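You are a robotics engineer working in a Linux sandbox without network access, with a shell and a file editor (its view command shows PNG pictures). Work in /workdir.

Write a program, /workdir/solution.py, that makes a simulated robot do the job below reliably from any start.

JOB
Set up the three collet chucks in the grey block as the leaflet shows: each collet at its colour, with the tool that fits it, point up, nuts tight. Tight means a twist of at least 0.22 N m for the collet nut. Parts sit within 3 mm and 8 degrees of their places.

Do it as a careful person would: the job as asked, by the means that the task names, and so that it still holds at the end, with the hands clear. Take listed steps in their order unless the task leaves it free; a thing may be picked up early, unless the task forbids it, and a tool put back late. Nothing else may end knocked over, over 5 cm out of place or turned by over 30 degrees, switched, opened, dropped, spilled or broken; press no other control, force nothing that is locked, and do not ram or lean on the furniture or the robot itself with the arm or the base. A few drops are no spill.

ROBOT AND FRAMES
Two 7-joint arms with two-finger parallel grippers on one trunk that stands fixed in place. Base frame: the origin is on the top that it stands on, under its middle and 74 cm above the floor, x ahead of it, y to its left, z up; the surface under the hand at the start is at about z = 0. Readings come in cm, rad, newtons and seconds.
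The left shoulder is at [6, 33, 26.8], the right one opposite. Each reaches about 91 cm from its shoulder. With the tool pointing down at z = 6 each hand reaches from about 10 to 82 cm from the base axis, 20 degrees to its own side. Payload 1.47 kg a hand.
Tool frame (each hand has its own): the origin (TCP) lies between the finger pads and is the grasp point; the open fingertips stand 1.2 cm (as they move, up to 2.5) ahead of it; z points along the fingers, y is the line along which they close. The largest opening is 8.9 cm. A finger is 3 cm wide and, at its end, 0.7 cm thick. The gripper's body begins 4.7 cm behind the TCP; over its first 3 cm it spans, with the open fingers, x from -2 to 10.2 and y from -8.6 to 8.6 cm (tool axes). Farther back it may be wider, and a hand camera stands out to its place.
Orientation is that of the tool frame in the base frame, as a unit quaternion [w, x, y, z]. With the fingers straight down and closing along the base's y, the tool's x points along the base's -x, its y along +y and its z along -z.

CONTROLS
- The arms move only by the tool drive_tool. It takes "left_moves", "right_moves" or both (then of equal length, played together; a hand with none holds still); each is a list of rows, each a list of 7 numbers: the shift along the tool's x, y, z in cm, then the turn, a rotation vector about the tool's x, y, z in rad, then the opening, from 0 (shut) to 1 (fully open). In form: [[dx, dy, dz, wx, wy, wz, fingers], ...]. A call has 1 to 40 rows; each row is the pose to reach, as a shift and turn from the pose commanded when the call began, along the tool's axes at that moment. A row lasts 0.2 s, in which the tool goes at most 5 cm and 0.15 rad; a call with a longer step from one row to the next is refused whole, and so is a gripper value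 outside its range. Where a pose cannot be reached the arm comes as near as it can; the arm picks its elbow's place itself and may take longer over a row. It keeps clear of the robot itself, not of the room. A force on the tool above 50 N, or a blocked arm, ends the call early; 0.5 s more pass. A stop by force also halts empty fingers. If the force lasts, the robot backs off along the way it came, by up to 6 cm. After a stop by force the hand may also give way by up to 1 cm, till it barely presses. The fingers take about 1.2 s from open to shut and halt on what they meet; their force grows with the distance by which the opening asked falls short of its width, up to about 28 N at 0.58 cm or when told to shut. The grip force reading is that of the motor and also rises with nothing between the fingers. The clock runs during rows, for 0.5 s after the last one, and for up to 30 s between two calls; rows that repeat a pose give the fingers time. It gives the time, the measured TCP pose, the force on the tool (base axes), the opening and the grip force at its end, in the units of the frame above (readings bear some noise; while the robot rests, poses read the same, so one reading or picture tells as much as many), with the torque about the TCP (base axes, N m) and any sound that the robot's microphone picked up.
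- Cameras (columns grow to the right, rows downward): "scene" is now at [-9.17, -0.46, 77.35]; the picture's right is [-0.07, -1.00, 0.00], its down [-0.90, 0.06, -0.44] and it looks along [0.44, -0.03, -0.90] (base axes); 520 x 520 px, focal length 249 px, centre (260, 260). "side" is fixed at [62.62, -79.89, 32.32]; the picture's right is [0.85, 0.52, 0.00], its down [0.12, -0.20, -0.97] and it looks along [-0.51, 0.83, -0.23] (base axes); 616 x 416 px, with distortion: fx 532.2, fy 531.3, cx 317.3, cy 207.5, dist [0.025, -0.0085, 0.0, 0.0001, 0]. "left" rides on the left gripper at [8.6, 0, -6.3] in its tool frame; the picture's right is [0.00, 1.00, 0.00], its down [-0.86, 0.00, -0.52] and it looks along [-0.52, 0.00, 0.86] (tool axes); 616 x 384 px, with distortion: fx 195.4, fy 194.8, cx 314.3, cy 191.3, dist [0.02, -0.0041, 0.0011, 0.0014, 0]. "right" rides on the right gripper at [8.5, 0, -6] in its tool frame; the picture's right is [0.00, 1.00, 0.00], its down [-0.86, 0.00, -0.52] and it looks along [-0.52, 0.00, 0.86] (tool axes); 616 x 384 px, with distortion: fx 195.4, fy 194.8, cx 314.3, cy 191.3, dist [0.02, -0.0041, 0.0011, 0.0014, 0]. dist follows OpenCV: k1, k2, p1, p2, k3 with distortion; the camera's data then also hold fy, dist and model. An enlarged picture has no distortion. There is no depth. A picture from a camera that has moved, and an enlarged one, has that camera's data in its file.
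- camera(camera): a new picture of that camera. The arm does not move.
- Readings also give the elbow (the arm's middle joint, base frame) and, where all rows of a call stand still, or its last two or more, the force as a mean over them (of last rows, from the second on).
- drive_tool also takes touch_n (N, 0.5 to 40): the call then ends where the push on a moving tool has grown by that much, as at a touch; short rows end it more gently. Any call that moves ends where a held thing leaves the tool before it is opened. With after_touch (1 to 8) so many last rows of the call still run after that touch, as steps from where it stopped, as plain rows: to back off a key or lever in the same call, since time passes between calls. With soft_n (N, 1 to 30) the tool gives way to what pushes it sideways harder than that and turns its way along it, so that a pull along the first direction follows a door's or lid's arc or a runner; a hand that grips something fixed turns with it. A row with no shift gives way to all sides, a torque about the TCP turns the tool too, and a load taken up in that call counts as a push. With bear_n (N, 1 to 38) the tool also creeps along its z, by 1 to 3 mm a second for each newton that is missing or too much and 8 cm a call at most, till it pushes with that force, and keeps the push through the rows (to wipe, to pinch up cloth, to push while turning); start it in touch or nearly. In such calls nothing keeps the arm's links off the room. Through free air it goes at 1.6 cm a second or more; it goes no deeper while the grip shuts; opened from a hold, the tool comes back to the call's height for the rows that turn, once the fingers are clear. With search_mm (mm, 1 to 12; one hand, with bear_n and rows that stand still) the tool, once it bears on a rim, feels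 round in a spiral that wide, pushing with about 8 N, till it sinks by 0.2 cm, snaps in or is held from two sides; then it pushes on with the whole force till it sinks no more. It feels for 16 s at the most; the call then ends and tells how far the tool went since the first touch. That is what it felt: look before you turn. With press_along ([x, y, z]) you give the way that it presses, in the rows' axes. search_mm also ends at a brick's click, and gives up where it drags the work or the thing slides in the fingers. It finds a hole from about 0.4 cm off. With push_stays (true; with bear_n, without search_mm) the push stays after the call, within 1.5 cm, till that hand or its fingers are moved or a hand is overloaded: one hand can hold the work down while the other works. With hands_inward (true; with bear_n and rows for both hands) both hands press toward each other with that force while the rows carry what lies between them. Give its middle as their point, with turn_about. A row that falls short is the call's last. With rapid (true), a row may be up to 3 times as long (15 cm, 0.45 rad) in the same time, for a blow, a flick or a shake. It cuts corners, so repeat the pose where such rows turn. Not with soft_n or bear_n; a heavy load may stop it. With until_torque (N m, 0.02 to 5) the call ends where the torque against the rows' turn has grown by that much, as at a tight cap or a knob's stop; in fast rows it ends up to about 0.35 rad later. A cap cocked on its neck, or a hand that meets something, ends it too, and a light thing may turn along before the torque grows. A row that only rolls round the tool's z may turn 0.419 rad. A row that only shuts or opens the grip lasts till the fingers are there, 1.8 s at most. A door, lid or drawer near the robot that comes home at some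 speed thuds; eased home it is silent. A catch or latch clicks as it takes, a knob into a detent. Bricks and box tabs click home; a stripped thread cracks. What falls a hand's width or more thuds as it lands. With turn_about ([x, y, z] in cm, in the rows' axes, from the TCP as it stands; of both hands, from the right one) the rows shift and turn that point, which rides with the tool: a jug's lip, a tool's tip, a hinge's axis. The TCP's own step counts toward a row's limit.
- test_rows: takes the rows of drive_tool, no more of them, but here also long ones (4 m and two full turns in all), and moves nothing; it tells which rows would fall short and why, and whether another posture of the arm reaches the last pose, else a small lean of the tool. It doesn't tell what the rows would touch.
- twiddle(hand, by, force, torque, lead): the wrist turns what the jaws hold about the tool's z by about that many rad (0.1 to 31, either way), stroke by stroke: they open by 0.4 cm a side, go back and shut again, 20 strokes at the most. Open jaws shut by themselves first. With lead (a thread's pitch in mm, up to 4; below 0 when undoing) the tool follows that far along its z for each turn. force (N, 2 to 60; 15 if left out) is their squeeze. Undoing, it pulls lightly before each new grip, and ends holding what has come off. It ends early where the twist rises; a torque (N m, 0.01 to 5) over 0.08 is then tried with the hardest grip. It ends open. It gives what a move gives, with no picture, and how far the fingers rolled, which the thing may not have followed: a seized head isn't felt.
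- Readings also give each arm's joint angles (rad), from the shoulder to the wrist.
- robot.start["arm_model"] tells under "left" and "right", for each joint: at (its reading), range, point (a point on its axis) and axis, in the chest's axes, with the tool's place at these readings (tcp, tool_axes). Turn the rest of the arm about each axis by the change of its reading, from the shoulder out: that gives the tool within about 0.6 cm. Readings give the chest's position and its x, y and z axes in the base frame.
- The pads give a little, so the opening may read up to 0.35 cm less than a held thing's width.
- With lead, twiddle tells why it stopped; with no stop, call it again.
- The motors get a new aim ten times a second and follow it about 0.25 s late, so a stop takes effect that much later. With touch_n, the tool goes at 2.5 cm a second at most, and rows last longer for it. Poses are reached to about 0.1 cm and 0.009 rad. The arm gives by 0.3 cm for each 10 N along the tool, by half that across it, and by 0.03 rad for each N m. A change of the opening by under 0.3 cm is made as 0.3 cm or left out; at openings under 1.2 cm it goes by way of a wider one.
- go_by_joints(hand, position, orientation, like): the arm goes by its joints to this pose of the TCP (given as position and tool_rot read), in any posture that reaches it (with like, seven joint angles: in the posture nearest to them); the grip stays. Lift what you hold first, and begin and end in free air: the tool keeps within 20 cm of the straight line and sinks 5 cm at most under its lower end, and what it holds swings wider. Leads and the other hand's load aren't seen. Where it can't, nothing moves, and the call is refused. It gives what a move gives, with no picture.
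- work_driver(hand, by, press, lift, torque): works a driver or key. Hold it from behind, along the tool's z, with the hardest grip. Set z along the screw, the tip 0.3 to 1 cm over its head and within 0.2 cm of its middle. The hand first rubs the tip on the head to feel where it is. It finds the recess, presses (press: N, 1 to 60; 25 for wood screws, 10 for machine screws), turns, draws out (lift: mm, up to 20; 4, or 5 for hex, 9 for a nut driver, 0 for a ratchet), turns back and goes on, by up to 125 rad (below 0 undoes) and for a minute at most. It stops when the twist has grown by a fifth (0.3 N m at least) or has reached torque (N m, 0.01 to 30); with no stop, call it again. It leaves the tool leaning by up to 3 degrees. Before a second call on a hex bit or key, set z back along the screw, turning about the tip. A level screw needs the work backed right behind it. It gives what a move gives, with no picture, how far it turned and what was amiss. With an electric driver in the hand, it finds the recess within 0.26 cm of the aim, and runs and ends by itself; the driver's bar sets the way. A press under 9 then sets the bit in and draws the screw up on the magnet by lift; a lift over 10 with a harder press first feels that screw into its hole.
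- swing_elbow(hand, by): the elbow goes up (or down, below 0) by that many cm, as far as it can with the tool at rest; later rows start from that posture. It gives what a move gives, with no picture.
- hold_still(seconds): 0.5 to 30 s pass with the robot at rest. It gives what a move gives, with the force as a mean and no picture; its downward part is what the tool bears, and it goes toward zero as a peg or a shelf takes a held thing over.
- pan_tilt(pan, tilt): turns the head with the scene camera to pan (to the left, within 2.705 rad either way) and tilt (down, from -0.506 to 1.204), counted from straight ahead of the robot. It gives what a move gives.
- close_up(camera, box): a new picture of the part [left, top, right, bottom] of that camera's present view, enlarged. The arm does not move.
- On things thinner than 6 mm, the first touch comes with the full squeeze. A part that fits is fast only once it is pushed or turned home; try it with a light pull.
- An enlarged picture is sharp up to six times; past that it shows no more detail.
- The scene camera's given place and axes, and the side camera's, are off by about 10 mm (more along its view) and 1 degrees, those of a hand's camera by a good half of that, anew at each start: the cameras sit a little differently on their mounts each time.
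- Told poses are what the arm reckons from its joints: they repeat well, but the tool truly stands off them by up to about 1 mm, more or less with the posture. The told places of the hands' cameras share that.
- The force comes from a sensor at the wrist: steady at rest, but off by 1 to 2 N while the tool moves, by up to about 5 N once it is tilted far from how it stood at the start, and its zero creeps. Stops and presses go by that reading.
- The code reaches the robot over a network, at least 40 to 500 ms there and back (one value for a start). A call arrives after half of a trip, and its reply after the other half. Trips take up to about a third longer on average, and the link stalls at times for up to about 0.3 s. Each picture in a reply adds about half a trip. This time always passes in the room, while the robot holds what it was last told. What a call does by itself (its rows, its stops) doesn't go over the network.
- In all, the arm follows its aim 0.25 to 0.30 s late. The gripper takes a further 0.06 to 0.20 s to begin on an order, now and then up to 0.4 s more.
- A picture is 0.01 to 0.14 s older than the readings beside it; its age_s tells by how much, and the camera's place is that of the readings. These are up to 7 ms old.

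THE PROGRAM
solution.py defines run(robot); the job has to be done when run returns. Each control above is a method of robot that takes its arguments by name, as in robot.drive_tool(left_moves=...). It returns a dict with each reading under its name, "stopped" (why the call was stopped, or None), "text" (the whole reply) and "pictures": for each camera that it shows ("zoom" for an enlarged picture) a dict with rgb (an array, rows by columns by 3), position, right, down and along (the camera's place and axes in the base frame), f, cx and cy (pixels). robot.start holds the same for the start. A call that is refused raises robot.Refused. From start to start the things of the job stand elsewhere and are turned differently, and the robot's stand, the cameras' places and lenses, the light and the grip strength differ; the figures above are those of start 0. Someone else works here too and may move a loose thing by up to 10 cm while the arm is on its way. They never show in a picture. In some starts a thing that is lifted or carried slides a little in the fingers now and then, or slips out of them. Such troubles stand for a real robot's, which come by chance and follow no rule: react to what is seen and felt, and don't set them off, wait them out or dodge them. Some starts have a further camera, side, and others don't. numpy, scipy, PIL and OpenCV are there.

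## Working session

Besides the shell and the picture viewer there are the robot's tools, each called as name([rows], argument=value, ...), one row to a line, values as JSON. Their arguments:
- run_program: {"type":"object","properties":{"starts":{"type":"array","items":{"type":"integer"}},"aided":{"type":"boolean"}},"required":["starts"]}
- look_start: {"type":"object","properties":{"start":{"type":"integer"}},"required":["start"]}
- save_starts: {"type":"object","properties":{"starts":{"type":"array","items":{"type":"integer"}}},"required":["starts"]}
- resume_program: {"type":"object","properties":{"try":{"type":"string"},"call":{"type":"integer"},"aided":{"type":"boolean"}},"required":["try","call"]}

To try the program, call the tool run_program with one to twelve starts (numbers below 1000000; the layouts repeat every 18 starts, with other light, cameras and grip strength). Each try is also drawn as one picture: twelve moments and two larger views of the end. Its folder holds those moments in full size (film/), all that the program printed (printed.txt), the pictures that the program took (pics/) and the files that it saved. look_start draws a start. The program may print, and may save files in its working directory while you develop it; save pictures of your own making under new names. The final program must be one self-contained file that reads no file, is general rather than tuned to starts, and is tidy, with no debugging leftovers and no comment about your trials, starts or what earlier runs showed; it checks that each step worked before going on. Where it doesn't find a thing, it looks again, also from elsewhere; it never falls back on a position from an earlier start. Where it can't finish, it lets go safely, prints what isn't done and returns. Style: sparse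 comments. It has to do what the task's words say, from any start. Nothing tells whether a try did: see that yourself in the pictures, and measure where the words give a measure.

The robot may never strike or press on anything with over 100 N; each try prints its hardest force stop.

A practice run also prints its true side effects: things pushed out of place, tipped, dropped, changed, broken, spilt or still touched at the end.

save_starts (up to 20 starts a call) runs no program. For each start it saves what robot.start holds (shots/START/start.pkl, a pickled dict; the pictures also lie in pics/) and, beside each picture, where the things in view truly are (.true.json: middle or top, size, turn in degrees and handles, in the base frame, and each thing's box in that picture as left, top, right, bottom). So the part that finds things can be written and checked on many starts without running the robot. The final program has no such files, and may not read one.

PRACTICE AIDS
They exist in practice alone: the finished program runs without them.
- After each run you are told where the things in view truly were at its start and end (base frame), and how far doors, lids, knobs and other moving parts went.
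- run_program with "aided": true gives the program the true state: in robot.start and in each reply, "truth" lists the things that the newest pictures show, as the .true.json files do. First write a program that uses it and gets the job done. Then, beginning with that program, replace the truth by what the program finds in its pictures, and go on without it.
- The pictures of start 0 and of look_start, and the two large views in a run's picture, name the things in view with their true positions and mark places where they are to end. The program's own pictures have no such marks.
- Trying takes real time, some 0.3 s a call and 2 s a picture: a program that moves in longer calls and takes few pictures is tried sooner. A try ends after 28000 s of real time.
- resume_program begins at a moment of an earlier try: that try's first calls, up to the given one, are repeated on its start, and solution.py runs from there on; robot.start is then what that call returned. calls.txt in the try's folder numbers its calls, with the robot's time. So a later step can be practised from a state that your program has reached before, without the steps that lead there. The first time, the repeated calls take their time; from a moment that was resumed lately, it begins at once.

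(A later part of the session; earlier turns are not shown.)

run_program(starts=[468,469,470,471,472,473,474,475,476,477,478,479], aided=true)

```text
start 468: the program ran to its end; ended at 2445 s after 1054 calls; force stops 0; side effects: chuck reamer was dropped, not set down; chuck nut was dropped, not set down; chuck was dropped, not set down; collet blue was dropped, not set down; picture: runs/055_start468/film.png
truly, at the start (base frame, cm): collet chuck middle [14.3, 20.5, 4.8], turned -136.0 degrees; red collet middle [25.8, -27.0, 1.7], turned 135.0 degrees; gold drill middle [45.8, -33.1, 4.9], turned -95.0 degrees; collet chuck middle [22.0, 19.7, 4.8], turned 158.0 degrees; blue collet middle [19.3, -36.3, 1.7], turned 56.0 degrees; silver reamer middle [45.4, -37.9, 4.9], turned -95.0 degrees; collet chuck middle [20.7, 10.9, 2.2], turned 33.0 degrees; yellow collet middle [7.5, -14.3, 1.7], turned 96.0 degrees; black tap middle [46.2, -28.4, 4.9], turned -95.0 degrees; collet nut middle [17.9, -19.4, 1.0], turned 176.0 degrees; collet nut middle [37.6, -26.4, 1.0], turned 49.0 degrees; collet nut middle [28.3, -34.3, 1.0], turned -47.0 degrees; collet chuck leaflet middle [53.6, 1.2, 13.3], turned -106.0 degrees; chuck carrier block middle [30.5, 24.0, 2.7], turned -90.0 degrees; drill block middle [45.8, -33.1, 1.5], turned -95.0 degrees
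truly, at the end (base frame, cm): collet chuck middle [27.0, -12.5, 5.4], turned 88.0 degrees; red collet middle [27.0, 2.5, 9.5], turned -124.0 degrees; gold drill middle [26.9, 2.5, 11.0], turned -38.0 degrees; collet chuck middle [27.0, -5.0, 5.4], turned 88.0 degrees; blue collet middle [27.0, -5.0, 9.5], turned 88.0 degrees; silver reamer middle [27.1, -5.0, 11.0], turned -107.0 degrees; collet chuck middle [27.0, 2.5, 5.4], turned -92.0 degrees; yellow collet middle [27.0, -12.5, 9.5], turned 118.0 degrees; black tap middle [27.0, -12.6, 11.0], turned -66.0 degrees; collet nut middle [27.0, 2.5, 10.7], turned -7.0 degrees; collet nut middle [27.0, -5.0, 10.6], turned 65.0 degrees; collet nut middle [12.7, -25.9, 1.8], turned -166.0 degrees
red: the chuck stands too high
yellow: the chuck slipped out of the fingers
yellow: the chuck stands too high
blue: the blue collet slipped out of the fingers
blue: the blue collet has to be taken anew for the blue place
blue: something is in the way to the blue collet
blue: the silver reamer slipped out of the fingers
yellow: the nut slipped out of the fingers
yellow: the nut could not be gripped where it was
yellow: the nut could not be gripped where it was
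yellow: the nut could not be gripped where it was
yellow: the nut could not be gripped where it was
yellow: the nut was not found
yellow: the nut is not in its place
yellow: the nut could not be gripped where it was
yellow: the nut could not be gripped where it was
yellow: the nut could not be gripped where it was
yellow: the nut could not be gripped where it was
yellow: the nut was not found
yellow: the nut is not in its place
yellow: the nut could not be gripped where it was
yellow: the nut could not be gripped where it was
yellow: the nut could not be gripped where it was
yellow: the nut could not be gripped where it was
yellow: the nut was not found
yellow: the nut is not in its place
yellow: the nut could not be gripped where it was
yellow: the nut could not be gripped where it was
Stopped: the nut could not be set in at yellow.
Not done: nut at yellow, tightening at yellow.

start 469: the program ran to its end; ended at 1892 s after 786 calls; force stops 0; side effects: chuck nut was dropped, not set down; chuck tap was dropped, not set down; chuck was dropped, not set down; collet yellow was dropped, not set down; picture: runs/055_start469/film.png
truly, at the start (base frame, cm): collet chuck middle [19.3, 34.7, 4.8], turned -175.0 degrees; red collet middle [6.0, -10.2, 1.7], turned 57.0 degrees; gold drill middle [47.7, -18.7, 4.9], turned -107.0 degrees; collet chuck middle [43.6, 24.6, 4.8], turned 170.0 degrees; blue collet middle [6.9, -22.0, 1.7], turned -61.0 degrees; silver reamer middle [46.3, -23.3, 4.9], turned -107.0 degrees; collet chuck middle [36.9, 25.8, 4.8], turned 82.0 degrees; yellow collet middle [14.8, -7.9, 1.7], turned 5.0 degrees; black tap middle [49.1, -14.1, 4.9], turned -107.0 degrees; collet nut middle [40.9, -5.6, 1.0], turned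 135.0 degrees; collet nut middle [26.7, -21.3, 1.0], turned -102.0 degrees; collet nut middle [38.9, -19.3, 1.0], turned 171.0 degrees; collet chuck leaflet middle [61.0, 17.9, 13.3], turned -96.0 degrees; chuck carrier block middle [30.5, 34.0, 2.7], turned -90.0 degrees; drill block middle [47.7, -18.7, 1.5], turned -107.0 degrees
truly, at the end (base frame, cm): collet chuck middle [27.0, 5.0, 5.4], turned 88.0 degrees; red collet middle [27.0, 12.4, 9.5], turned 27.0 degrees; gold drill middle [26.9, 12.4, 11.0], turned -47.0 degrees; collet chuck middle [27.0, -2.5, 5.4], turned 88.0 degrees; blue collet middle [27.0, 5.0, 9.5], turned 111.0 degrees; silver reamer middle [27.0, 5.0, 11.0], turned -62.0 degrees; collet chuck middle [27.0, 12.5, 5.4], turned 88.0 degrees; yellow collet middle [27.0, -2.5, 9.5], turned -153.0 degrees; black tap middle [27.0, -2.5, 11.0], turned 49.0 degrees; collet nut middle [27.0, 12.4, 10.6], turned 152.0 degrees; collet nut middle [27.0, 5.0, 10.6], turned -59.0 degrees; collet nut middle [27.0, -2.5, 10.6], turned 33.0 degrees
blue: the chuck slipped out of the fingers
red: the red collet is not where it was
red: the red collet slipped out of the fingers
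blue: the blue collet slipped out of the fingers
yellow: the yellow collet slipped out of the fingers
yellow: the yellow collet could not be gripped where it was
yellow: the yellow collet could not be gripped where it was
yellow: the yellow collet could not be gripped where it was
yellow: the yellow collet has to be taken anew for the yellow place
yellow: the black tap slipped out of the fingers
yellow: the black tap has to be taken anew for the yellow place
yellow: the nut slipped out of the fingers
yellow: a part has been moved
yellow: the nut has to be taken anew for the yellow place
All three chucks are set up.

start 470: the program ran to its end; ended at 1273 s after 443 calls; force stops 0; side effects: chuck nut was dropped, not set down; chuck was dropped, not set down; collet blue was dropped, not set down; picture: runs/055_start470/film.png
truly, at the start (base frame, cm): collet chuck middle [39.8, 11.4, 4.8], turned 152.0 degrees; red collet middle [16.6, -33.8, 1.7], turned -151.0 degrees; gold drill middle [40.3, -37.9, 4.9], turned -92.0 degrees; collet chuck middle [18.9, 9.2, 5.4], turned -72.0 degrees; blue collet middle [15.9, -46.7, 1.7], turned 11.0 degrees; silver reamer middle [40.1, -42.7, 4.9], turned -92.0 degrees; collet chuck middle [40.4, 0.4, 4.8], turned -152.0 degrees; yellow collet middle [17.8, -25.7, 1.7], turned -82.0 degrees; black tap middle [40.4, -33.1, 4.9], turned -92.0 degrees; collet nut middle [46.9, -32.0, 1.0], turned 82.0 degrees; collet nut middle [23.0, -40.0, 1.0], turned -89.0 degrees; collet nut middle [47.9, -58.5, 1.0], turned 149.0 degrees; chuck carrier block middle [18.9, 9.2, 2.7], turned -72.0 degrees; drill block middle [40.3, -37.9, 1.5], turned -92.0 degrees
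truly, at the end (base frame, cm): collet chuck middle [27.0, -27.5, 5.4], turned -92.0 degrees; red collet middle [27.0, -12.5, 9.5], turned -92.0 degrees; gold drill middle [27.1, -12.5, 11.0], turned -47.0 degrees; collet chuck middle [27.0, -20.0, 5.4], turned -92.0 degrees; blue collet middle [26.9, -20.0, 9.5], turned 28.0 degrees; silver reamer middle [26.9, -20.0, 11.0], turned -45.0 degrees; collet chuck middle [27.0, -12.5, 5.4], turned 88.0 degrees; yellow collet middle [27.0, -27.5, 9.5], turned -180.0 degrees; black tap middle [27.0, -27.5, 11.0], turned -36.0 degrees; collet nut middle [27.0, -20.0, 10.6], turned 98.0 degrees; collet nut middle [27.0, -12.6, 10.6], turned -57.0 degrees; collet nut middle [27.0, -27.5, 10.6], turned 47.0 degrees
yellow: the chuck slipped out of the fingers
yellow: the chuck has to be taken anew for the yellow place
blue: the blue collet slipped out of the fingers
blue: the fingers did not close on the blue collet
blue: the blue collet could not be gripped where it was
blue: the blue collet could not be gripped where it was
yellow: the black tap slipped out of the fingers
yellow: the nut slipped out of the fingers
yellow: a part has been moved
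yellow: the nut has to be taken anew for the yellow place
All three chucks are set up.

start 471: the program ran to its end; ended at 1569 s after 559 calls; force stops 0; side effects: chuck was dropped, not set down; chuck nut was dropped, not set down; collet blue was dropped, not set down; chuck reamer was dropped, not set down; picture: runs/055_start471/film.png
truly, at the start (base frame, cm): collet chuck middle [13.0, -1.0, 4.8], turned -78.0 degrees; red collet middle [10.4, -43.0, 1.7], turned -157.0 degrees; gold drill middle [41.1, -53.5, 4.9], turned -84.0 degrees; collet chuck middle [43.3, -5.3, 4.8], turned 174.0 degrees; blue collet middle [2.4, -60.3, 1.7], turned 170.0 degrees; silver reamer middle [41.6, -58.3, 4.9], turned -84.0 degrees; collet chuck middle [39.1, -22.6, 4.8], turned 92.0 degrees; yellow collet middle [17.1, -41.1, 1.7], turned -111.0 degrees; black tap middle [40.6, -48.7, 4.9], turned -84.0 degrees; collet nut middle [29.7, -37.3, 1.0], turned -92.0 degrees; collet nut middle [33.3, -57.9, 1.0], turned 2.0 degrees; collet nut middle [38.7, -66.2, 1.0], turned -124.0 degrees; chuck carrier block middle [25.5, -1.0, 2.7], turned -90.0 degrees; collet chuck leaflet middle [57.4, -37.8, 13.3], turned -86.0 degrees
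truly, at the end (base frame, cm): collet chuck middle [22.0, -37.5, 5.4], turned -91.0 degrees; red collet middle [22.0, -22.5, 9.5], turned 74.0 degrees; gold drill middle [22.0, -22.4, 11.0], turned -34.0 degrees; collet chuck middle [22.0, -30.0, 5.4], turned 89.0 degrees; blue collet middle [22.0, -30.0, 9.5], turned -150.0 degrees; silver reamer middle [21.9, -30.0, 11.0], turned -134.0 degrees; collet chuck middle [22.0, -22.5, 5.4], turned 89.0 degrees; yellow collet middle [22.0, -37.5, 9.5], turned -44.0 degrees; black tap middle [22.0, -37.4, 11.0], turned -55.0 degrees; collet nut middle [22.0, -22.4, 10.6], turned -61.0 degrees; collet nut middle [22.0, -37.5, 10.6], turned -2.0 degrees; collet nut middle [22.0, -29.9, 10.6], turned 116.0 degrees
blue: the chuck slipped out of the fingers
blue: the chuck slipped out of the fingers
blue: the chuck stands too high
yellow: the chuck has to be taken anew for the yellow place
red: the red collet slipped out of the fingers
red: the red collet could not be gripped where it was
red: the red collet could not be gripped where it was
red: the red collet could not be gripped where it was
blue: the blue collet slipped out of the fingers
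blue: the silver reamer slipped out of the fingers
blue: the nut is not where it was
yellow: the nut slipped out of the fingers
yellow: a part has been moved
yellow: the nut has to be taken anew for the yellow place
All three chucks are set up.

start 472: the program ran to its end; ended at 1355 s after 493 calls; force stops 0; side effects: none; picture: runs/055_start472/film.png
truly, at the start (base frame, cm): collet chuck middle [47.1, 5.4, 4.8], turned 158.0 degrees; red collet middle [13.0, -49.7, 1.7], turned -122.0 degrees; gold drill middle [44.3, -54.2, 4.9], turned -103.0 degrees; collet chuck middle [28.6, 5.1, 2.2], turned -72.0 degrees; blue collet middle [35.0, -56.5, 1.7], turned 89.0 degrees; silver reamer middle [43.2, -58.9, 4.9], turned -103.0 degrees; collet chuck middle [26.4, -4.9, 2.2], turned 56.0 degrees; yellow collet middle [34.8, -41.6, 1.7], turned 64.0 degrees; black tap middle [45.3, -49.5, 4.9], turned -103.0 degrees; collet nut middle [17.5, -39.9, 1.0], turned -19.0 degrees; collet nut middle [31.9, -50.6, 1.0], turned -83.0 degrees; collet nut middle [40.4, -66.3, 1.0], turned -118.0 degrees; collet chuck leaflet middle [57.6, -23.9, 13.3], turned -92.0 degrees; chuck carrier block middle [17.9, 7.5, 2.7], turned -68.0 degrees
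truly, at the end (base frame, cm): collet chuck middle [27.0, -25.0, 5.4], turned 88.0 degrees; red collet middle [27.1, -17.5, 9.5], turned -2.0 degrees; gold drill middle [27.1, -17.5, 11.0], turned 9.0 degrees; collet chuck middle [27.0, -17.5, 5.4], turned 88.0 degrees; blue collet middle [26.9, -25.1, 9.5], turned 147.0 degrees; silver reamer middle [27.0, -25.0, 11.0], turned -45.0 degrees; collet chuck middle [27.0, -32.5, 5.4], turned 88.0 degrees; yellow collet middle [27.0, -32.4, 9.5], turned 19.0 degrees; black tap middle [27.0, -32.4, 11.0], turned -76.0 degrees; collet nut middle [27.0, -25.0, 10.6], turned -160.0 degrees; collet nut middle [27.0, -17.5, 10.6], turned -40.0 degrees; collet nut middle [27.0, -32.4, 10.6], turned -134.0 degrees
red: the chuck slipped out of the fingers
yellow: the chuck could not be gripped where it was
yellow: the chuck could not be gripped where it was
red: the red collet slipped out of the fingers
red: the red collet could not be gripped where it was
red: the red collet could not be gripped where it was
red: the red collet could not be gripped where it was
red: the red collet could not be gripped where it was
red: the red collet could not be gripped where it was
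red: the red collet is not where it was
red: the gold drill slipped out of the fingers
red: the nut slipped out of the fingers
yellow: the nut is not where it was
All three chucks are set up.

start 473: the program ran to its end; ended at 1397 s after 522 calls; force stops 0; side effects: none; picture: runs/055_start473/film.png
truly, at the start (base frame, cm): collet chuck middle [45.9, 39.1, 4.8], turned 90.0 degrees; red collet middle [12.5, -11.8, 1.7], turned 147.0 degrees; gold drill middle [43.5, -8.2, 4.9], turned -67.0 degrees; collet chuck middle [22.5, 28.6, 5.4], turned -119.0 degrees; blue collet middle [5.3, -15.5, 1.7], turned -155.0 degrees; silver reamer middle [45.4, -12.6, 4.9], turned -67.0 degrees; collet chuck middle [45.6, 17.8, 4.8], turned -77.0 degrees; yellow collet middle [27.9, -18.2, 1.7], turned 37.0 degrees; black tap middle [41.6, -3.8, 4.9], turned -67.0 degrees; collet nut middle [33.1, -11.7, 1.0], turned -6.0 degrees; collet nut middle [33.7, -23.4, 1.0], turned -108.0 degrees; collet nut middle [19.2, -30.1, 1.0], turned -32.0 degrees; collet chuck leaflet middle [59.7, 9.9, 13.3], turned -90.0 degrees; drill block middle [43.5, -8.2, 1.5], turned -67.0 degrees; chuck carrier block middle [22.5, 28.6, 2.7], turned -119.0 degrees
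truly, at the end (base frame, cm): collet chuck middle [27.0, -2.5, 5.4], turned -92.0 degrees; red collet middle [27.0, 12.5, 9.5], turned -157.0 degrees; gold drill middle [27.0, 12.6, 11.0], turned -133.0 degrees; collet chuck middle [27.0, 12.5, 5.4], turned -92.0 degrees; blue collet middle [27.0, 5.0, 9.5], turned -136.0 degrees; silver reamer middle [27.0, 5.0, 11.0], turned -31.0 degrees; collet chuck middle [27.0, 5.0, 5.4], turned -92.0 degrees; yellow collet middle [27.0, -2.5, 9.5], turned 47.0 degrees; black tap middle [27.0, -2.5, 11.0], turned -62.0 degrees; collet nut middle [27.0, 12.5, 10.6], turned 26.0 degrees; collet nut middle [27.0, -2.5, 10.6], turned -2.0 degrees; collet nut middle [27.0, 5.0, 10.6], turned 43.0 degrees
yellow: the chuck slipped out of the fingers
yellow: the chuck stands too high
yellow: the chuck stands too high
yellow: the yellow collet is not where it was
yellow: the yellow collet slipped out of the fingers
yellow: the yellow collet has to be taken anew for the yellow place
red: the gold drill slipped out of the fingers
red: a part has been moved
red: the fingers met something at the gold drill
red: a part has been moved
blue: the nut slipped out of the fingers
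yellow: a part has been moved
yellow: the nut has to be taken anew for the yellow place
All three chucks are set up.

start 474: the program ran to its end; ended at 1157 s after 538 calls; force stops 0; side effects: none; picture: runs/055_start474/film.png
truly, at the start (base frame, cm): collet chuck middle [14.9, 21.7, 2.1], turned -119.0 degrees; red collet middle [17.6, -40.6, 1.7], turned 27.0 degrees; gold drill middle [36.7, -33.1, 4.9], turned -72.0 degrees; collet chuck middle [28.4, 6.3, 4.8], turned 23.0 degrees; blue collet middle [17.5, -50.2, 1.7], turned -7.0 degrees; silver reamer middle [38.2, -37.7, 4.9], turned -72.0 degrees; collet chuck middle [32.0, -7.5, 4.8], turned -98.0 degrees; yellow collet middle [4.2, -19.7, 1.7], turned 110.0 degrees; black tap middle [35.2, -28.5, 4.9], turned -72.0 degrees; collet nut middle [28.0, -32.7, 1.0], turned 98.0 degrees; collet nut middle [22.9, -40.7, 1.0], turned -6.0 degrees; collet nut middle [26.7, -52.7, 1.0], turned 160.0 degrees; collet chuck leaflet middle [55.5, -12.3, 13.3], turned -97.0 degrees; drill block middle [36.7, -33.1, 1.5], turned -72.0 degrees; chuck carrier block middle [15.4, 7.4, 2.7], turned -81.0 degrees
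truly, at the end (base frame, cm): collet chuck middle [22.0, -27.5, 5.5], turned 89.0 degrees; red collet middle [12.0, -27.1, 1.0], turned 134.0 degrees; gold drill middle [36.7, -33.1, 4.9], turned -72.0 degrees; collet chuck middle [22.0, -20.0, 5.5], turned 89.0 degrees; blue collet middle [22.1, -20.0, 9.6], turned 65.0 degrees; silver reamer middle [38.2, -37.7, 4.9], turned -72.0 degrees; collet chuck middle [22.0, -12.5, 5.5], turned -90.0 degrees; yellow collet middle [22.0, -27.5, 9.6], turned 59.0 degrees; black tap middle [35.2, -28.5, 4.9], turned -72.0 degrees; collet nut middle [28.0, -32.7, 1.0], turned 98.0 degrees; collet nut middle [22.9, -40.7, 1.0], turned -6.0 degrees; collet nut middle [26.7, -52.7, 1.0], turned 160.0 degrees
red: a part has been moved
yellow: the chuck slipped out of the fingers
red: the red collet slipped out of the fingers
red: the red collet could not be gripped where it was
red: the red collet could not be gripped where it was
red: the red collet could not be gripped where it was
red: the red collet could not be gripped where it was
red: the red collet could not be gripped where it was
red: the red collet could not be gripped where it was
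red: the red collet could not be gripped where it was
red: the red collet could not be gripped where it was
red: the red collet could not be gripped where it was
red: the red collet could not be gripped where it was
red: the red collet could not be gripped where it was
red: a part has been moved
red: the red collet could not be gripped where it was
red: the red collet could not be gripped where it was
red: the red collet could not be gripped where it was
red: the red collet could not be gripped where it was
red: the red collet could not be gripped where it was
red: the red collet could not be gripped where it was
red: the red collet could not be gripped where it was
red: the red collet could not be gripped where it was
Stopped: the red collet could not be set in at red.
Not done: red collet at red, gold drill at red, nut at red, silver reamer at blue, nut at blue, black tap at yellow, nut at yellow, tightening at red, tightening at blue, tightening at yellow.

start 475: the program ran to its end; ended at 3708 s after 2934 calls; force stops 0; side effects: none; picture: runs/055_start475/film.png
truly, at the start (base frame, cm): collet chuck middle [37.6, 27.7, 4.8], turned 177.0 degrees; red collet middle [7.1, -24.9, 1.7], turned -93.0 degrees; gold drill middle [39.4, -39.2, 4.9], turned -101.0 degrees; collet chuck middle [32.1, 6.2, 4.8], turned -87.0 degrees; blue collet middle [18.5, -41.9, 1.7], turned 134.0 degrees; silver reamer middle [38.5, -43.9, 4.9], turned -101.0 degrees; collet chuck middle [18.7, 8.4, 2.2], turned -98.0 degrees; yellow collet middle [18.2, -33.4, 1.7], turned -15.0 degrees; black tap middle [40.4, -34.5, 4.9], turned -101.0 degrees; collet nut middle [33.0, -24.3, 1.0], turned 175.0 degrees; collet nut middle [26.4, -31.7, 1.0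], turned 99.0 degrees; collet nut middle [33.0, -54.7, 1.0], turned 42.0 degrees; collet chuck leaflet middle [58.0, -7.7, 13.3], turned -92.0 degrees; chuck carrier block middle [25.5, 19.0, 2.7], turned -90.0 degrees; drill block middle [39.4, -39.2, 1.5], turned -101.0 degrees
truly, at the end (base frame, cm): collet chuck middle [22.0, -10.0, 5.5], turned 92.0 degrees; red collet middle [7.1, -24.9, 1.7], turned -93.0 degrees; gold drill middle [39.4, -39.2, 4.9], turned -101.0 degrees; collet chuck middle [22.0, -2.5, 5.5], turned -90.0 degrees; blue collet middle [18.5, -41.9, 1.7], turned 134.0 degrees; silver reamer middle [38.5, -43.9, 4.9], turned -101.0 degrees; collet chuck middle [-1.1, 25.6, 2.2], turned -131.0 degrees; yellow collet middle [18.2, -33.4, 1.7], turned -15.0 degrees; black tap middle [40.4, -34.5, 4.9], turned -101.0 degrees; collet nut middle [33.0, -24.3, 1.0], turned 175.0 degrees; collet nut middle [26.4, -31.7, 1.0], turned 99.0 degrees; collet nut middle [33.0, -54.7, 1.0], turned 42.0 degrees
red: the chuck slipped out of the fingers
yellow: the chuck could not be gripped where it was
yellow: the chuck could not be gripped where it was
yellow: the chuck could not be gripped where it was
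yellow: the chuck could not be gripped where it was
yellow: the chuck was not found
yellow: the chuck is not in its place
yellow: the chuck could not be gripped where it was
yellow: the chuck could not be gripped where it was
yellow: the chuck could not be gripped where it was
yellow: the chuck could not be gripped where it was
yellow: the chuck was not found
yellow: the chuck is not in its place
yellow: the chuck could not be gripped where it was
yellow: the chuck could not be gripped where it was
yellow: the chuck could not be gripped where it was
yellow: the chuck could not be gripped where it was
yellow: the chuck could not be gripped where it was
yellow: the chuck was not found
yellow: the chuck is not in its place
yellow: the chuck could not be gripped where it was
yellow: the chuck could not be gripped where it was
Stopped: the chuck could not be set in at yellow.
Not done: red collet at red, gold drill at red, nut at red, blue collet at blue, silver reamer at blue, nut at blue, chuck at yellow, yellow collet at yellow, black tap at yellow, nut at yellow, tightening at red, tightening at blue, tightening at yellow.

start 476: the program ran to its end; ended at 1955 s after 770 calls; force stops 0; side effects: none; picture: runs/055_start476/film.png
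truly, at the start (base frame, cm): collet chuck middle [37.3, 25.8, 4.8], turned 167.0 degrees; red collet middle [35.1, -32.2, 1.7], turned -137.0 degrees; gold drill middle [44.5, -28.1, 4.9], turned -102.0 degrees; collet chuck middle [35.4, 17.1, 4.8], turned -130.0 degrees; blue collet middle [18.1, -45.6, 1.7], turned -76.0 degrees; silver reamer middle [43.5, -32.8, 4.9], turned -102.0 degrees; collet chuck middle [24.9, 5.1, 5.4], turned -95.0 degrees; yellow collet middle [17.4, -28.6, 1.7], turned 61.0 degrees; black tap middle [45.5, -23.5, 4.9], turned -102.0 degrees; collet nut middle [34.5, -21.3, 1.0], turned 95.0 degrees; collet nut middle [28.5, -39.1, 1.0], turned 122.0 degrees; collet nut middle [37.5, -53.5, 1.0], turned -64.0 degrees; chuck carrier block middle [25.5, 11.9, 2.7], turned -95.0 degrees; collet chuck leaflet middle [60.2, -19.1, 13.3], turned -91.0 degrees; drill block middle [44.5, -28.1, 1.5], turned -102.0 degrees
truly, at the end (base frame, cm): collet chuck middle [27.0, -15.0, 5.5], turned -92.0 degrees; red collet middle [27.0, -7.5, 9.5], turned -92.0 degrees; gold drill middle [27.1, -7.4, 11.0], turned -62.0 degrees; collet chuck middle [27.0, -22.5, 5.4], turned 88.0 degrees; blue collet middle [27.0, -15.0, 9.6], turned -136.0 degrees; silver reamer middle [41.1, -16.9, 0.5], turned -8.0 degrees; collet chuck middle [27.0, -7.5, 5.4], turned -92.0 degrees; yellow collet middle [27.0, -22.5, 9.5], turned 57.0 degrees; black tap middle [27.0, -22.5, 11.0], turned -77.0 degrees; collet nut middle [27.0, -22.5, 10.6], turned -137.0 degrees; collet nut middle [27.0, -7.5, 10.6], turned 165.0 degrees; collet nut middle [27.0, -15.0, 10.7], turned -27.0 degrees
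blue: the chuck slipped out of the fingers
yellow: a part has been moved
yellow: a part has been moved
yellow: a part has been moved
yellow: the chuck stands too high
blue: the blue collet could not be gripped where it was
blue: the blue collet could not be gripped where it was
blue: the blue collet slipped out of the fingers
blue: the blue collet is not in its place
blue: the silver reamer slipped out of the fingers
blue: the silver reamer is not where it was
blue: the silver reamer was not found
blue: the silver reamer is not in its place
blue: a part has been moved
blue: the fingers did not close on the silver reamer
blue: the silver reamer was not found
blue: a part has been moved
blue: something is in the way to the silver reamer
blue: the silver reamer is not where it was
blue: the silver reamer was not found
red: the nut slipped out of the fingers
yellow: a part has been moved
yellow: the nut could not be gripped where it was
All three chucks are set up.

start 477: the program ran to its end; ended at 1340 s after 459 calls; force stops 0; side effects: collet red was dropped, not set down; chuck reamer was dropped, not set down; chuck nut was dropped, not set down; chuck was dropped, not set down; picture: runs/055_start477/film.png
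truly, at the start (base frame, cm): collet chuck middle [13.2, 24.1, 4.8], turned 143.0 degrees; red collet middle [16.9, -23.1, 1.7], turned -3.0 degrees; gold drill middle [48.5, -31.4, 4.9], turned -95.0 degrees; collet chuck middle [47.1, 5.6, 4.8], turned 12.0 degrees; blue collet middle [27.7, -43.0, 1.7], turned -162.0 degrees; silver reamer middle [48.1, -36.2, 4.9], turned -95.0 degrees; collet chuck middle [38.5, 2.5, 4.8], turned 135.0 degrees; yellow collet middle [19.8, -29.1, 1.7], turned 45.0 degrees; black tap middle [48.9, -26.7, 4.9], turned -95.0 degrees; collet nut middle [36.4, -27.0, 1.0], turned 30.0 degrees; collet nut middle [41.6, -39.1, 1.0], turned -99.0 degrees; collet nut middle [23.0, -52.6, 1.0], turned -126.0 degrees; drill block middle [48.5, -31.4, 1.5], turned -95.0 degrees; chuck carrier block middle [30.5, 14.0, 2.7], turned -90.0 degrees; collet chuck leaflet middle [64.6, -10.1, 13.3], turned -91.0 degrees
truly, at the end (base frame, cm): collet chuck middle [27.0, -22.5, 5.4], turned -92.0 degrees; red collet middle [26.9, -7.5, 9.5], turned -62.0 degrees; gold drill middle [26.9, -7.5, 11.0], turned -107.0 degrees; collet chuck middle [27.0, -7.5, 5.4], turned -92.0 degrees; blue collet middle [27.1, -15.0, 9.5], turned -91.0 degrees; silver reamer middle [27.1, -15.0, 11.0], turned -34.0 degrees; collet chuck middle [27.0, -15.0, 5.4], turned -92.0 degrees; yellow collet middle [27.1, -22.5, 9.5], turned 54.0 degrees; black tap middle [27.1, -22.5, 11.0], turned -64.0 degrees; collet nut middle [27.0, -7.5, 10.6], turned 42.0 degrees; collet nut middle [27.0, -22.5, 10.6], turned -151.0 degrees; collet nut middle [27.0, -15.0, 10.6], turned -72.0 degrees
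red: the chuck slipped out of the fingers
blue: the chuck stands too high
red: the red collet slipped out of the fingers
red: the red collet has to be taken anew for the red place
red: the gold drill slipped out of the fingers
red: the gold drill stands too high
blue: the silver reamer slipped out of the fingers
blue: the nut slipped out of the fingers
All three chucks are set up.

start 478: the program ran to its end; ended at 1237 s after 445 calls; force stops 0; side effects: collet yellow was dropped, not set down; chuck was dropped, not set down; chuck nut was dropped, not set down; picture: runs/055_start478/film.png
truly, at the start (base frame, cm): collet chuck middle [23.5, 40.6, 5.4], turned -82.0 degrees; red collet middle [4.9, -12.2, 1.7], turned -134.0 degrees; gold drill middle [44.2, -21.3, 4.9], turned -74.0 degrees; collet chuck middle [39.7, 25.1, 4.8], turned -105.0 degrees; blue collet middle [7.8, -20.1, 1.7], turned -74.0 degrees; silver reamer middle [45.6, -25.9, 4.9], turned -74.0 degrees; collet chuck middle [22.7, 18.6, 2.3], turned 93.0 degrees; yellow collet middle [14.3, -5.6, 1.7], turned -118.0 degrees; black tap middle [42.9, -16.7, 4.9], turned -74.0 degrees; collet nut middle [40.3, -6.7, 1.0], turned 97.0 degrees; collet nut middle [27.9, -23.3, 1.0], turned -139.0 degrees; collet nut middle [35.6, -37.1, 1.0], turned -161.0 degrees; collet chuck leaflet middle [55.7, 12.9, 13.3], turned -93.0 degrees; chuck carrier block middle [24.4, 33.9, 2.7], turned -82.0 degrees; drill block middle [44.2, -21.3, 1.5], turned -74.0 degrees
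truly, at the end (base frame, cm): collet chuck middle [27.0, 12.5, 5.4], turned -92.0 degrees; red collet middle [27.0, 12.5, 9.5], turned -108.0 degrees; gold drill middle [27.0, 12.6, 11.0], turned -82.0 degrees; collet chuck middle [27.0, -2.5, 5.4], turned -92.0 degrees; blue collet middle [27.0, 5.0, 9.5], turned -76.0 degrees; silver reamer middle [27.0, 5.0, 11.0], turned -32.0 degrees; collet chuck middle [27.0, 5.0, 5.4], turned 88.0 degrees; yellow collet middle [27.1, -2.5, 9.5], turned 147.0 degrees; black tap middle [27.0, -2.5, 11.0], turned -48.0 degrees; collet nut middle [27.0, -2.5, 10.6], turned 65.0 degrees; collet nut middle [27.0, 12.5, 10.6], turned -152.0 degrees; collet nut middle [27.0, 5.0, 10.6], turned -114.0 degrees
red: the chuck slipped out of the fingers
yellow: the yellow collet slipped out of the fingers
red: the gold drill slipped out of the fingers
red: the gold drill could not be gripped where it was
red: the gold drill could not be gripped where it was
red: the nut slipped out of the fingers
yellow: a part has been moved
yellow: the nut has to be taken anew for the yellow place
yellow: the nut could not be gripped where it was
yellow: the nut has to be taken anew for the yellow place
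All three chucks are set up.

start 479: the program ran to its end; ended at 1366 s after 473 calls; force stops 0; side effects: chuck was dropped, not set down; chuck nut was dropped, not set down; collet yellow was dropped, not set down; picture: runs/055_start479/film.png
truly, at the start (base frame, cm): collet chuck middle [18.0, 24.3, 2.2], turned -102.0 degrees; red collet middle [21.5, -41.3, 1.7], turned -81.0 degrees; gold drill middle [38.4, -29.7, 4.9], turned -97.0 degrees; collet chuck middle [36.0, 14.2, 4.8], turned 6.0 degrees; blue collet middle [26.7, -47.4, 1.7], turned 83.0 degrees; silver reamer middle [37.8, -34.5, 4.9], turned -97.0 degrees; collet chuck middle [37.4, 0.7, 2.2], turned -45.0 degrees; yellow collet middle [15.3, -22.8, 1.7], turned 50.0 degrees; black tap middle [39.0, -25.0, 4.9], turned -97.0 degrees; collet nut middle [19.4, -29.0, 1.0], turned -63.0 degrees; collet nut middle [31.4, -46.1, 1.0], turned -177.0 degrees; collet nut middle [32.6, -52.6, 1.0], turned -142.0 degrees; collet chuck leaflet middle [56.0, -21.3, 13.3], turned -83.0 degrees; drill block middle [38.4, -29.7, 1.5], turned -97.0 degrees; chuck carrier block middle [27.9, 15.5, 2.7], turned -85.0 degrees
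truly, at the end (base frame, cm): collet chuck middle [27.0, -7.5, 5.4], turned -91.0 degrees; red collet middle [27.0, -7.5, 9.5], turned -30.0 degrees; gold drill middle [27.0, -7.5, 11.0], turned -48.0 degrees; collet chuck middle [27.0, -15.0, 5.4], turned 91.0 degrees; blue collet middle [27.0, -15.0, 9.5], turned -108.0 degrees; silver reamer middle [27.0, -15.0, 11.0], turned -60.0 degrees; collet chuck middle [27.0, -22.5, 5.4], turned -92.0 degrees; yellow collet middle [27.0, -22.4, 9.5], turned -33.0 degrees; black tap middle [27.0, -22.4, 11.0], turned 143.0 degrees; collet nut middle [27.0, -7.5, 10.6], turned -49.0 degrees; collet nut middle [27.0, -22.4, 10.6], turned 166.0 degrees; collet nut middle [27.0, -15.0, 10.6], turned -91.0 degrees
red: the chuck slipped out of the fingers
red: something is in the way to the chuck
red: the chuck has to be taken anew for the red place
blue: the chuck is not where it was
yellow: the chuck stands too high
yellow: the yellow collet slipped out of the fingers
yellow: the yellow collet has to be taken anew for the yellow place
yellow: the black tap slipped out of the fingers
blue: the nut slipped out of the fingers
All three chucks are set up.
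```

```bash
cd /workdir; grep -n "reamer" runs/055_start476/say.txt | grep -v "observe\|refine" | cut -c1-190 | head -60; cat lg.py
```

```text
171:[298 p65 658s] SABOTAGE drop silver reamer [ 33.58 -22.11  18.49]
173:[300 p65 660s] !! blue: the silver reamer slipped out of the fingers
187:[320 p70 700s] !! blue: the silver reamer is not where it was
230:[407 p88 856s] !! blue: the silver reamer was not found
231:[408 p89 857s]  SIGHT False silver reamer sup 0.45 dz 1.95 true-est [ 6.47 -7.11 -6.45] tilt 0/0.0
233:[411 p90 860s]  SIGHT False silver reamer sup 0.26 dz 2.86 true-est [ 6.55 -6.9  -7.36] tilt 0/0.0
240:[421 p91 867s]  SIGHT False silver reamer sup 0.50 dz 1.08 true-est [ 6.54 -6.94 -5.58] tilt 0/0.0
242:[424 p92 870s]  SIGHT False silver reamer sup 0.34 dz 3.51 true-est [ 6.54 -6.96 -8.01] tilt 0/0.0
243:[424 p92 870s] !! blue: the silver reamer is not in its place
254:[444 p96 905s] !! blue: the fingers did not close on the silver reamer
295:[514 p114 1052s] !! blue: the silver reamer was not found
319:[546 p121 1100s] !! blue: something is in the way to the silver reamer
325:[554 p123 1108s] !! blue: the silver reamer is not where it was
370:[628 p141 1227s] !! blue: the silver reamer was not found
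371:[629 p142 1228s]  SIGHT False silver reamer sup 0.00 dz -0.00 true-est [ 6.56 -6.94 -4.5 ] tilt 0/0.0
373:[632 p143 1232s]  SIGHT False silver reamer sup 0.62 dz 0.12 true-est [ 6.65 -6.94 -4.62] tilt 0/0.0
# offline access to dev logs:  python3 lg.py RUN "[pictures]" cols scale
import glob,sys,time,pickle,io,re
_src=''.join(open(f).read() for f in sorted(glob.glob('/workdir/src/*.py')))
exec(compile(_src,'/workdir/solution.py','exec'))
from logmont import sheet
np.set_printoptions(precision=2,suppress=True,linewidth=170)
SHAPES={s.name:s for s in [BLOCK,LEAFLET,CARRIER,RACK,CHUCK,NUT]+COLLETS+TOOLS}
BY={'collet chuck':CHUCK,'collet nut':NUT,'chuck carrier block':CARRIER,'drill block':RACK,'collet chuck leaflet':LEAFLET,**{s.name:s for s in COLLETS+TOOLS}}
def rundir(run): return sorted(glob.glob(f'/workdir/runs/{run}*' if '_' not in run else f'/workdir/runs/{run.replace("_","_start")}'))[0]
def entries(run):
    out=[]
    with open(rundir(run)+'/log.pkl','rb') as h:
        while True:
            try: out.append(pickle.load(h))
            except EOFError: return out
def pictures(run):
    P={}
    for e in entries(run):
        if 'png' in e: P[e['n']]=e; e['drawn']=[]
        elif 'drawn' in e: P[e['drawn']]['drawn']+=e['things']
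    return P
class Cam:
    def __init__(s,e): s.tint=e['tint']; s.mount=inverse(e['tool'])@e['T']; s.calibrated=True
def mkview(e):
    v=View(dict(rgb=cv2.imdecode(e['png'],1),f=e['f'],cx=e['centre'][0]+.5,cy=e['centre'][1]+.5),Cam(e),e['tool'],e['width'],[Solid(*s) for s in e['robot']]); v.e=e; v.n=e['n']
    return v
def draw(view,things,z=1,gamma=1,blocked=False):
    im=cv2.resize((255*(view.rgb/255)**gamma).astype('u1'),None,fx=z,fy=z,interpolation=cv2.INTER_CUBIC)
    if blocked and z==1: im[view.blocked]=im[view.blocked]*(1,.8,.8)
    for s,T in things:
        s=SHAPES[s] if isinstance(s,str) else Shape(*s,bulk=[None]) if isinstance(s,tuple) else s; seen=inverse(view.T)@T
        if apply(seen,s.middle)[2]<3: continue
        pts,n,a,b=Edges.sample(view,s,seen,None)
        for u in view.pixels(apply(seen,pts[a!=b]))[::2]:
            if abs(u).max()<5000: cv2.circle(im,tuple(np.round(((u+.5)*z-.5)*16).astype(int).tolist()),8,(0,255,0),-1,cv2.LINE_AA,4)
    return im
class Stub:
    def __init__(s,n): s.name=n
def unstate(data,H=None):
    H=H or {n:Stub(n) for n in('left','right')}
    class U(pickle.Unpickler):
        def persistent_load(s,p): return H[p[1]] if p[0]=='hand' else SHAPES[p[1]] if p[0]=='shape' else (lambda *a:Part(*a[:len(Part._fields)])) if p[1]=='Part' else globals()[p[1]]
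        def find_class(s,m,n): return globals()[n] if n in globals() and m in('solution','__main__','program') else super().find_class(m,n)
    return U(io.BytesIO(data)).load()
def show(items,cols=3,z=1,gamma=1,blocked=False):
    ims=[];tags=[];cache={}
    for run,n in items:
        P=cache.setdefault(run,None) or pictures(run); cache[run]=P
        if n in P: e=P[n]; ims.append(draw(mkview(e),e['drawn'],z,gamma,blocked)); tags.append(f"{run} p{n} {e['tag']}")
    sheet(ims,'/workdir/v/a.png',cols,1,tags)
if __name__=='__main__':
    a=sys.argv[1:]; items=[]
    while a and ':' in a[0]: r,ns=a.pop(0).split(':'); items+=[(r,n) for n in np.ravel(eval(ns)).tolist()]
    show(items,**eval('dict('+','.join(a)+')'))
```

```bash
cd /workdir && export OMP_NUM_THREADS=1 && sed -n '165,200p;243,260p;296,326p' runs/055_start476/say.txt | cut -c1-200; python3 lg.py 055_476:89,91,142,143 cols=2
```

```text
[287 p63 637s] ===== fill blue 2
[289 p63 643s] go approach right [ 43.5 -33.    8.5] yaw 75 pitch 0 cost 0.0
[291 p64 645s]  refine grey block sup 0.75 [ 27.35 -15.42  -0.  ] 
[291 p64 648s] observe eye [ 41. -41.  26.] missing []
[293 p65 650s]  refine drill block sup 0.85 [ 44.5  -28.25  -0.  ] 
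[298 p65 658s] go insert right [ 33.7 -22.1  22. ] yaw 75 pitch 1 cost 0.1
[298 p65 658s] SABOTAGE drop silver reamer [ 33.58 -22.11  18.49]
[299 p65 659s] ['heard: thud']
[300 p65 660s] !! blue: the silver reamer slipped out of the fingers
[305 p65 665s] go look right [ 32.1 -17.1  27.9] yaw 90 pitch 15 cost 0.2
[307 p66 666s]  refine grey block sup 0.66 [ 26.98 -15.2   -0.  ] 
[307 p66 670s] observe eye [ 32. -24.  36.] missing ['silver reamer']
[309 p66 673s] go look right [28.7  6.  27.9] yaw 120 pitch 15 cost 0.2
[310 p67 674s]  refine grey block sup 0.70 [ 27.01 -15.24  -0.  ] 
[310 p67 675s] observe eye [32. -0. 36.] missing ['silver reamer']
[312 p67 677s] go look right [ 42.  -44.7  27.9] yaw 30 pitch 15 cost 0.2
[313 p68 683s] observe eye [ 36. -48.  36.] missing []
[316 p68 690s] go approach right [ 33.2 -20.2   8. ] yaw 180 pitch 0 cost 0.0
[318 p69 692s]  refine grey block sup 0.69 [ 27.12 -15.01  -0.  ] 
[318 p69 696s] observe eye [ 42. -20.  26.] missing []
[320 p70 699s]  refine silver reamer sup 0.27 [ 33.25 -20.3    0.  ] true-est [ 0.35 -1.7   2.  ] tilt 0/0.0
[320 p70 700s]  refine silver reamer sup 0.30 [ 33.25 -20.38   0.  ] true-est [ 0.35 -1.62  2.  ] tilt 0/0.0
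[320 p70 700s] !! blue: the silver reamer is not where it was
[323 p70 703s] go look right [ 32.5 -21.1  29.2] yaw -60 pitch 0 cost 0.8
[325 p71 705s]  refine grey block sup 0.72 [ 26.85 -14.84  -0.  ] 
[325 p71 706s] observe eye [ 28. -14.  35.] missing ['silver reamer']
[327 p71 708s] go look right [30.9 -4.1 36.9] yaw -0 pitch 15 cost 0.9
[328 p72 709s]  refine grey block sup 0.77 [ 26.76 -15.01  -0.  ] 
[328 p72 713s] observe eye [24. -4. 45.] missing ['silver reamer']
[331 p72 718s] go look right [ 42.1 -40.5  27.9] yaw 150 pitch 15 cost 0.2
[332 p73 722s] observe eye [ 48. -44.  36.] missing ['silver reamer']
[336 p73 728s] go look left [42.5 11.8 25.1] yaw 150 pitch 30 cost 1.1
[338 p74 732s] observe eye [46. 10. 34.] missing ['silver reamer']
[340 p74 735s] go look left [ 11.8 -10.5  25.1] yaw 60 pitch 30 cost 2.2
[341 p75 737s] observe eye [  9. -14.  34.] missing ['silver reamer']
[346 p75 744s] go look right [  8.1 -57.3  25.1] yaw 90 pitch 0 cost 0.3
[424 p92 870s] !! blue: the silver reamer is not in its place
[426 p92 872s] go look left [40.2 -9.  33.3] yaw -150 pitch 0 cost 2.8
[427 p93 873s]  refine grey block sup 0.85 [ 27.34 -14.76  -0.  ] 
[427 p93 875s] observe eye [47. -5. 39.] missing []
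[433 p93 887s] go approach right [ 43.5 -32.9   8.5] yaw 150 pitch 0 cost 0.0
[435 p94 891s] observe eye [ 51. -37.  26.] missing []
[435 p94 891s] !! blue: a part has been moved
[437 p94 897s] go approach right [ 44.5 -28.2   8.5] yaw 90 pitch 0 cost 0.0
[439 p95 898s]  refine grey block sup 0.62 [ 27.32 -15.44  -0.  ] 
[439 p95 899s] observe eye [ 44. -37.  26.] missing []
[441 p96 902s]  refine drill block sup 1.00 [ 44.47 -28.36  -0.  ] 
[444 p96 905s] !! blue: the fingers did not close on the silver reamer
[447 p96 908s] go look right [ 44.7 -27.   29.2] yaw 60 pitch 0 cost 0.8
[449 p97 910s]  refine grey block sup 0.69 [ 26.9  -15.11  -0.  ] 
[449 p97 912s] observe eye [ 40. -35.  35.] missing ['silver reamer']
[451 p97 914s] go look right [ 37.1 -43.5  29.2] yaw 30 pitch 0 cost 0.8
[452 p98 915s]  refine grey block sup 0.62 [ 26.8  -15.51  -0.  ] 
[452 p98 921s] observe eye [ 30. -48.  35.] missing ['silver reamer']
[514 p114 1052s] ===== fill yellow 2
[519 p114 1062s] go approach right [ 45.5 -23.7   8.5] yaw 75 pitch 0 cost 0.0
[521 p115 1063s]  refine grey block sup 0.57 [ 27.13 -15.51   0.  ] 
[521 p115 1064s] observe eye [ 43. -32.  26.] missing []
[523 p116 1067s]  refine drill block sup 1.00 [ 44.46 -28.29  -0.  ] 
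[528 p116 1075s] go insert right [ 27.  -22.5  17.6] yaw 103 pitch 0 cost 0.0
[529 p117 1075s]  fit black tap sup 0.79 foot [ 26.96 -22.24  14.47] d [-0.26 -0.02  0.25] deg [0.2 0.5 0. ]
[529 p117 1076s]  fit black tap sup 0.83 foot [ 26.87 -21.88  13.83] d [-0.64 -0.01  0.44] deg [ 0.3 -0.6  0. ]
[529 p117 1076s]  GRIP prior true-est [-0.11 -0.03  0.02] tilt 0/0.2 | post true-est [-0.08 -0.03 -0.  ] tilt 0/0.3
[529 p117 1076s]  fit stack sup 0.75 foot [ 27.   -22.59  -0.  ] d [ 0.01 -0.07  0.  ] deg [0.  0.  0.4]
[530 p117 1081s]  feel False tcp [ 27.   -22.64  14.63] foot [ 26.98 -22.62   6.65] F [1.1, 1.0, 0.2] w 1.2
[533 p118 1084s]  SIGHT True black tap sup 0.56 dz -0.00 true-est [-0.06 -0.02  0.  ] tilt 0/0.0
[535 p118 1085s] go look right [ 29.5 -26.7  25.7] yaw 120 pitch -15 cost 0.5
[537 p119 1086s]  SIGHT True black tap sup 0.68 dz -0.07 true-est [-0.06  0.11  0.07] tilt 0/0.0
[537 p119 1086s] ===== fill blue 2
[539 p119 1089s] go approach right [ 44.5 -28.3   8.5] yaw 75 pitch 0 cost 0.0
[541 p120 1091s]  refine grey block sup 0.77 [ 27.3  -15.44  -0.  ] 
[541 p120 1092s] observe eye [ 42. -37.  26.] missing []
[541 p120 1092s] !! blue: a part has been moved
[543 p120 1095s] go approach right [ 32.6 -19.9   8.3] yaw 180 pitch -15 cost 0.6
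[545 p121 1097s]  refine grey block sup 0.56 [ 27.43 -14.97  -0.  ] 
[545 p121 1098s] observe eye [ 43. -20.  24.] missing []
[546 p121 1100s]  feel False tcp [ 32.65 -19.88  13.63] foot None F [1.1, 1.3, 0.4] w 2.64
[546 p121 1100s] !! blue: something is in the way to the silver reamer
[550 p121 1103s] go approach right [ 32.6 -19.8   8.3] yaw -135 pitch -15 cost 1.1
[552 p122 1104s]  refine grey block sup 0.54 [ 27.36 -14.88  -0.  ] 
[552 p122 1105s] observe eye [ 40. -13.  23.] missing []
[554 p123 1108s]  refine silver reamer sup 0.33 [ 32.69 -19.75   0.  ] true-est [ 0.91 -2.25  2.1 ] tilt 0/0.0
[554 p123 1108s]  refine silver reamer sup 0.31 [ 32.7  -19.79   0.  ] true-est [ 0.9  -2.21  2.1 ] tilt 0/0.0
[554 p123 1108s] !! blue: the silver reamer is not where it was
[557 p123 1111s] go look right [ 26.1 -16.5  36.9] yaw 150 pitch 15 cost 0.9
```

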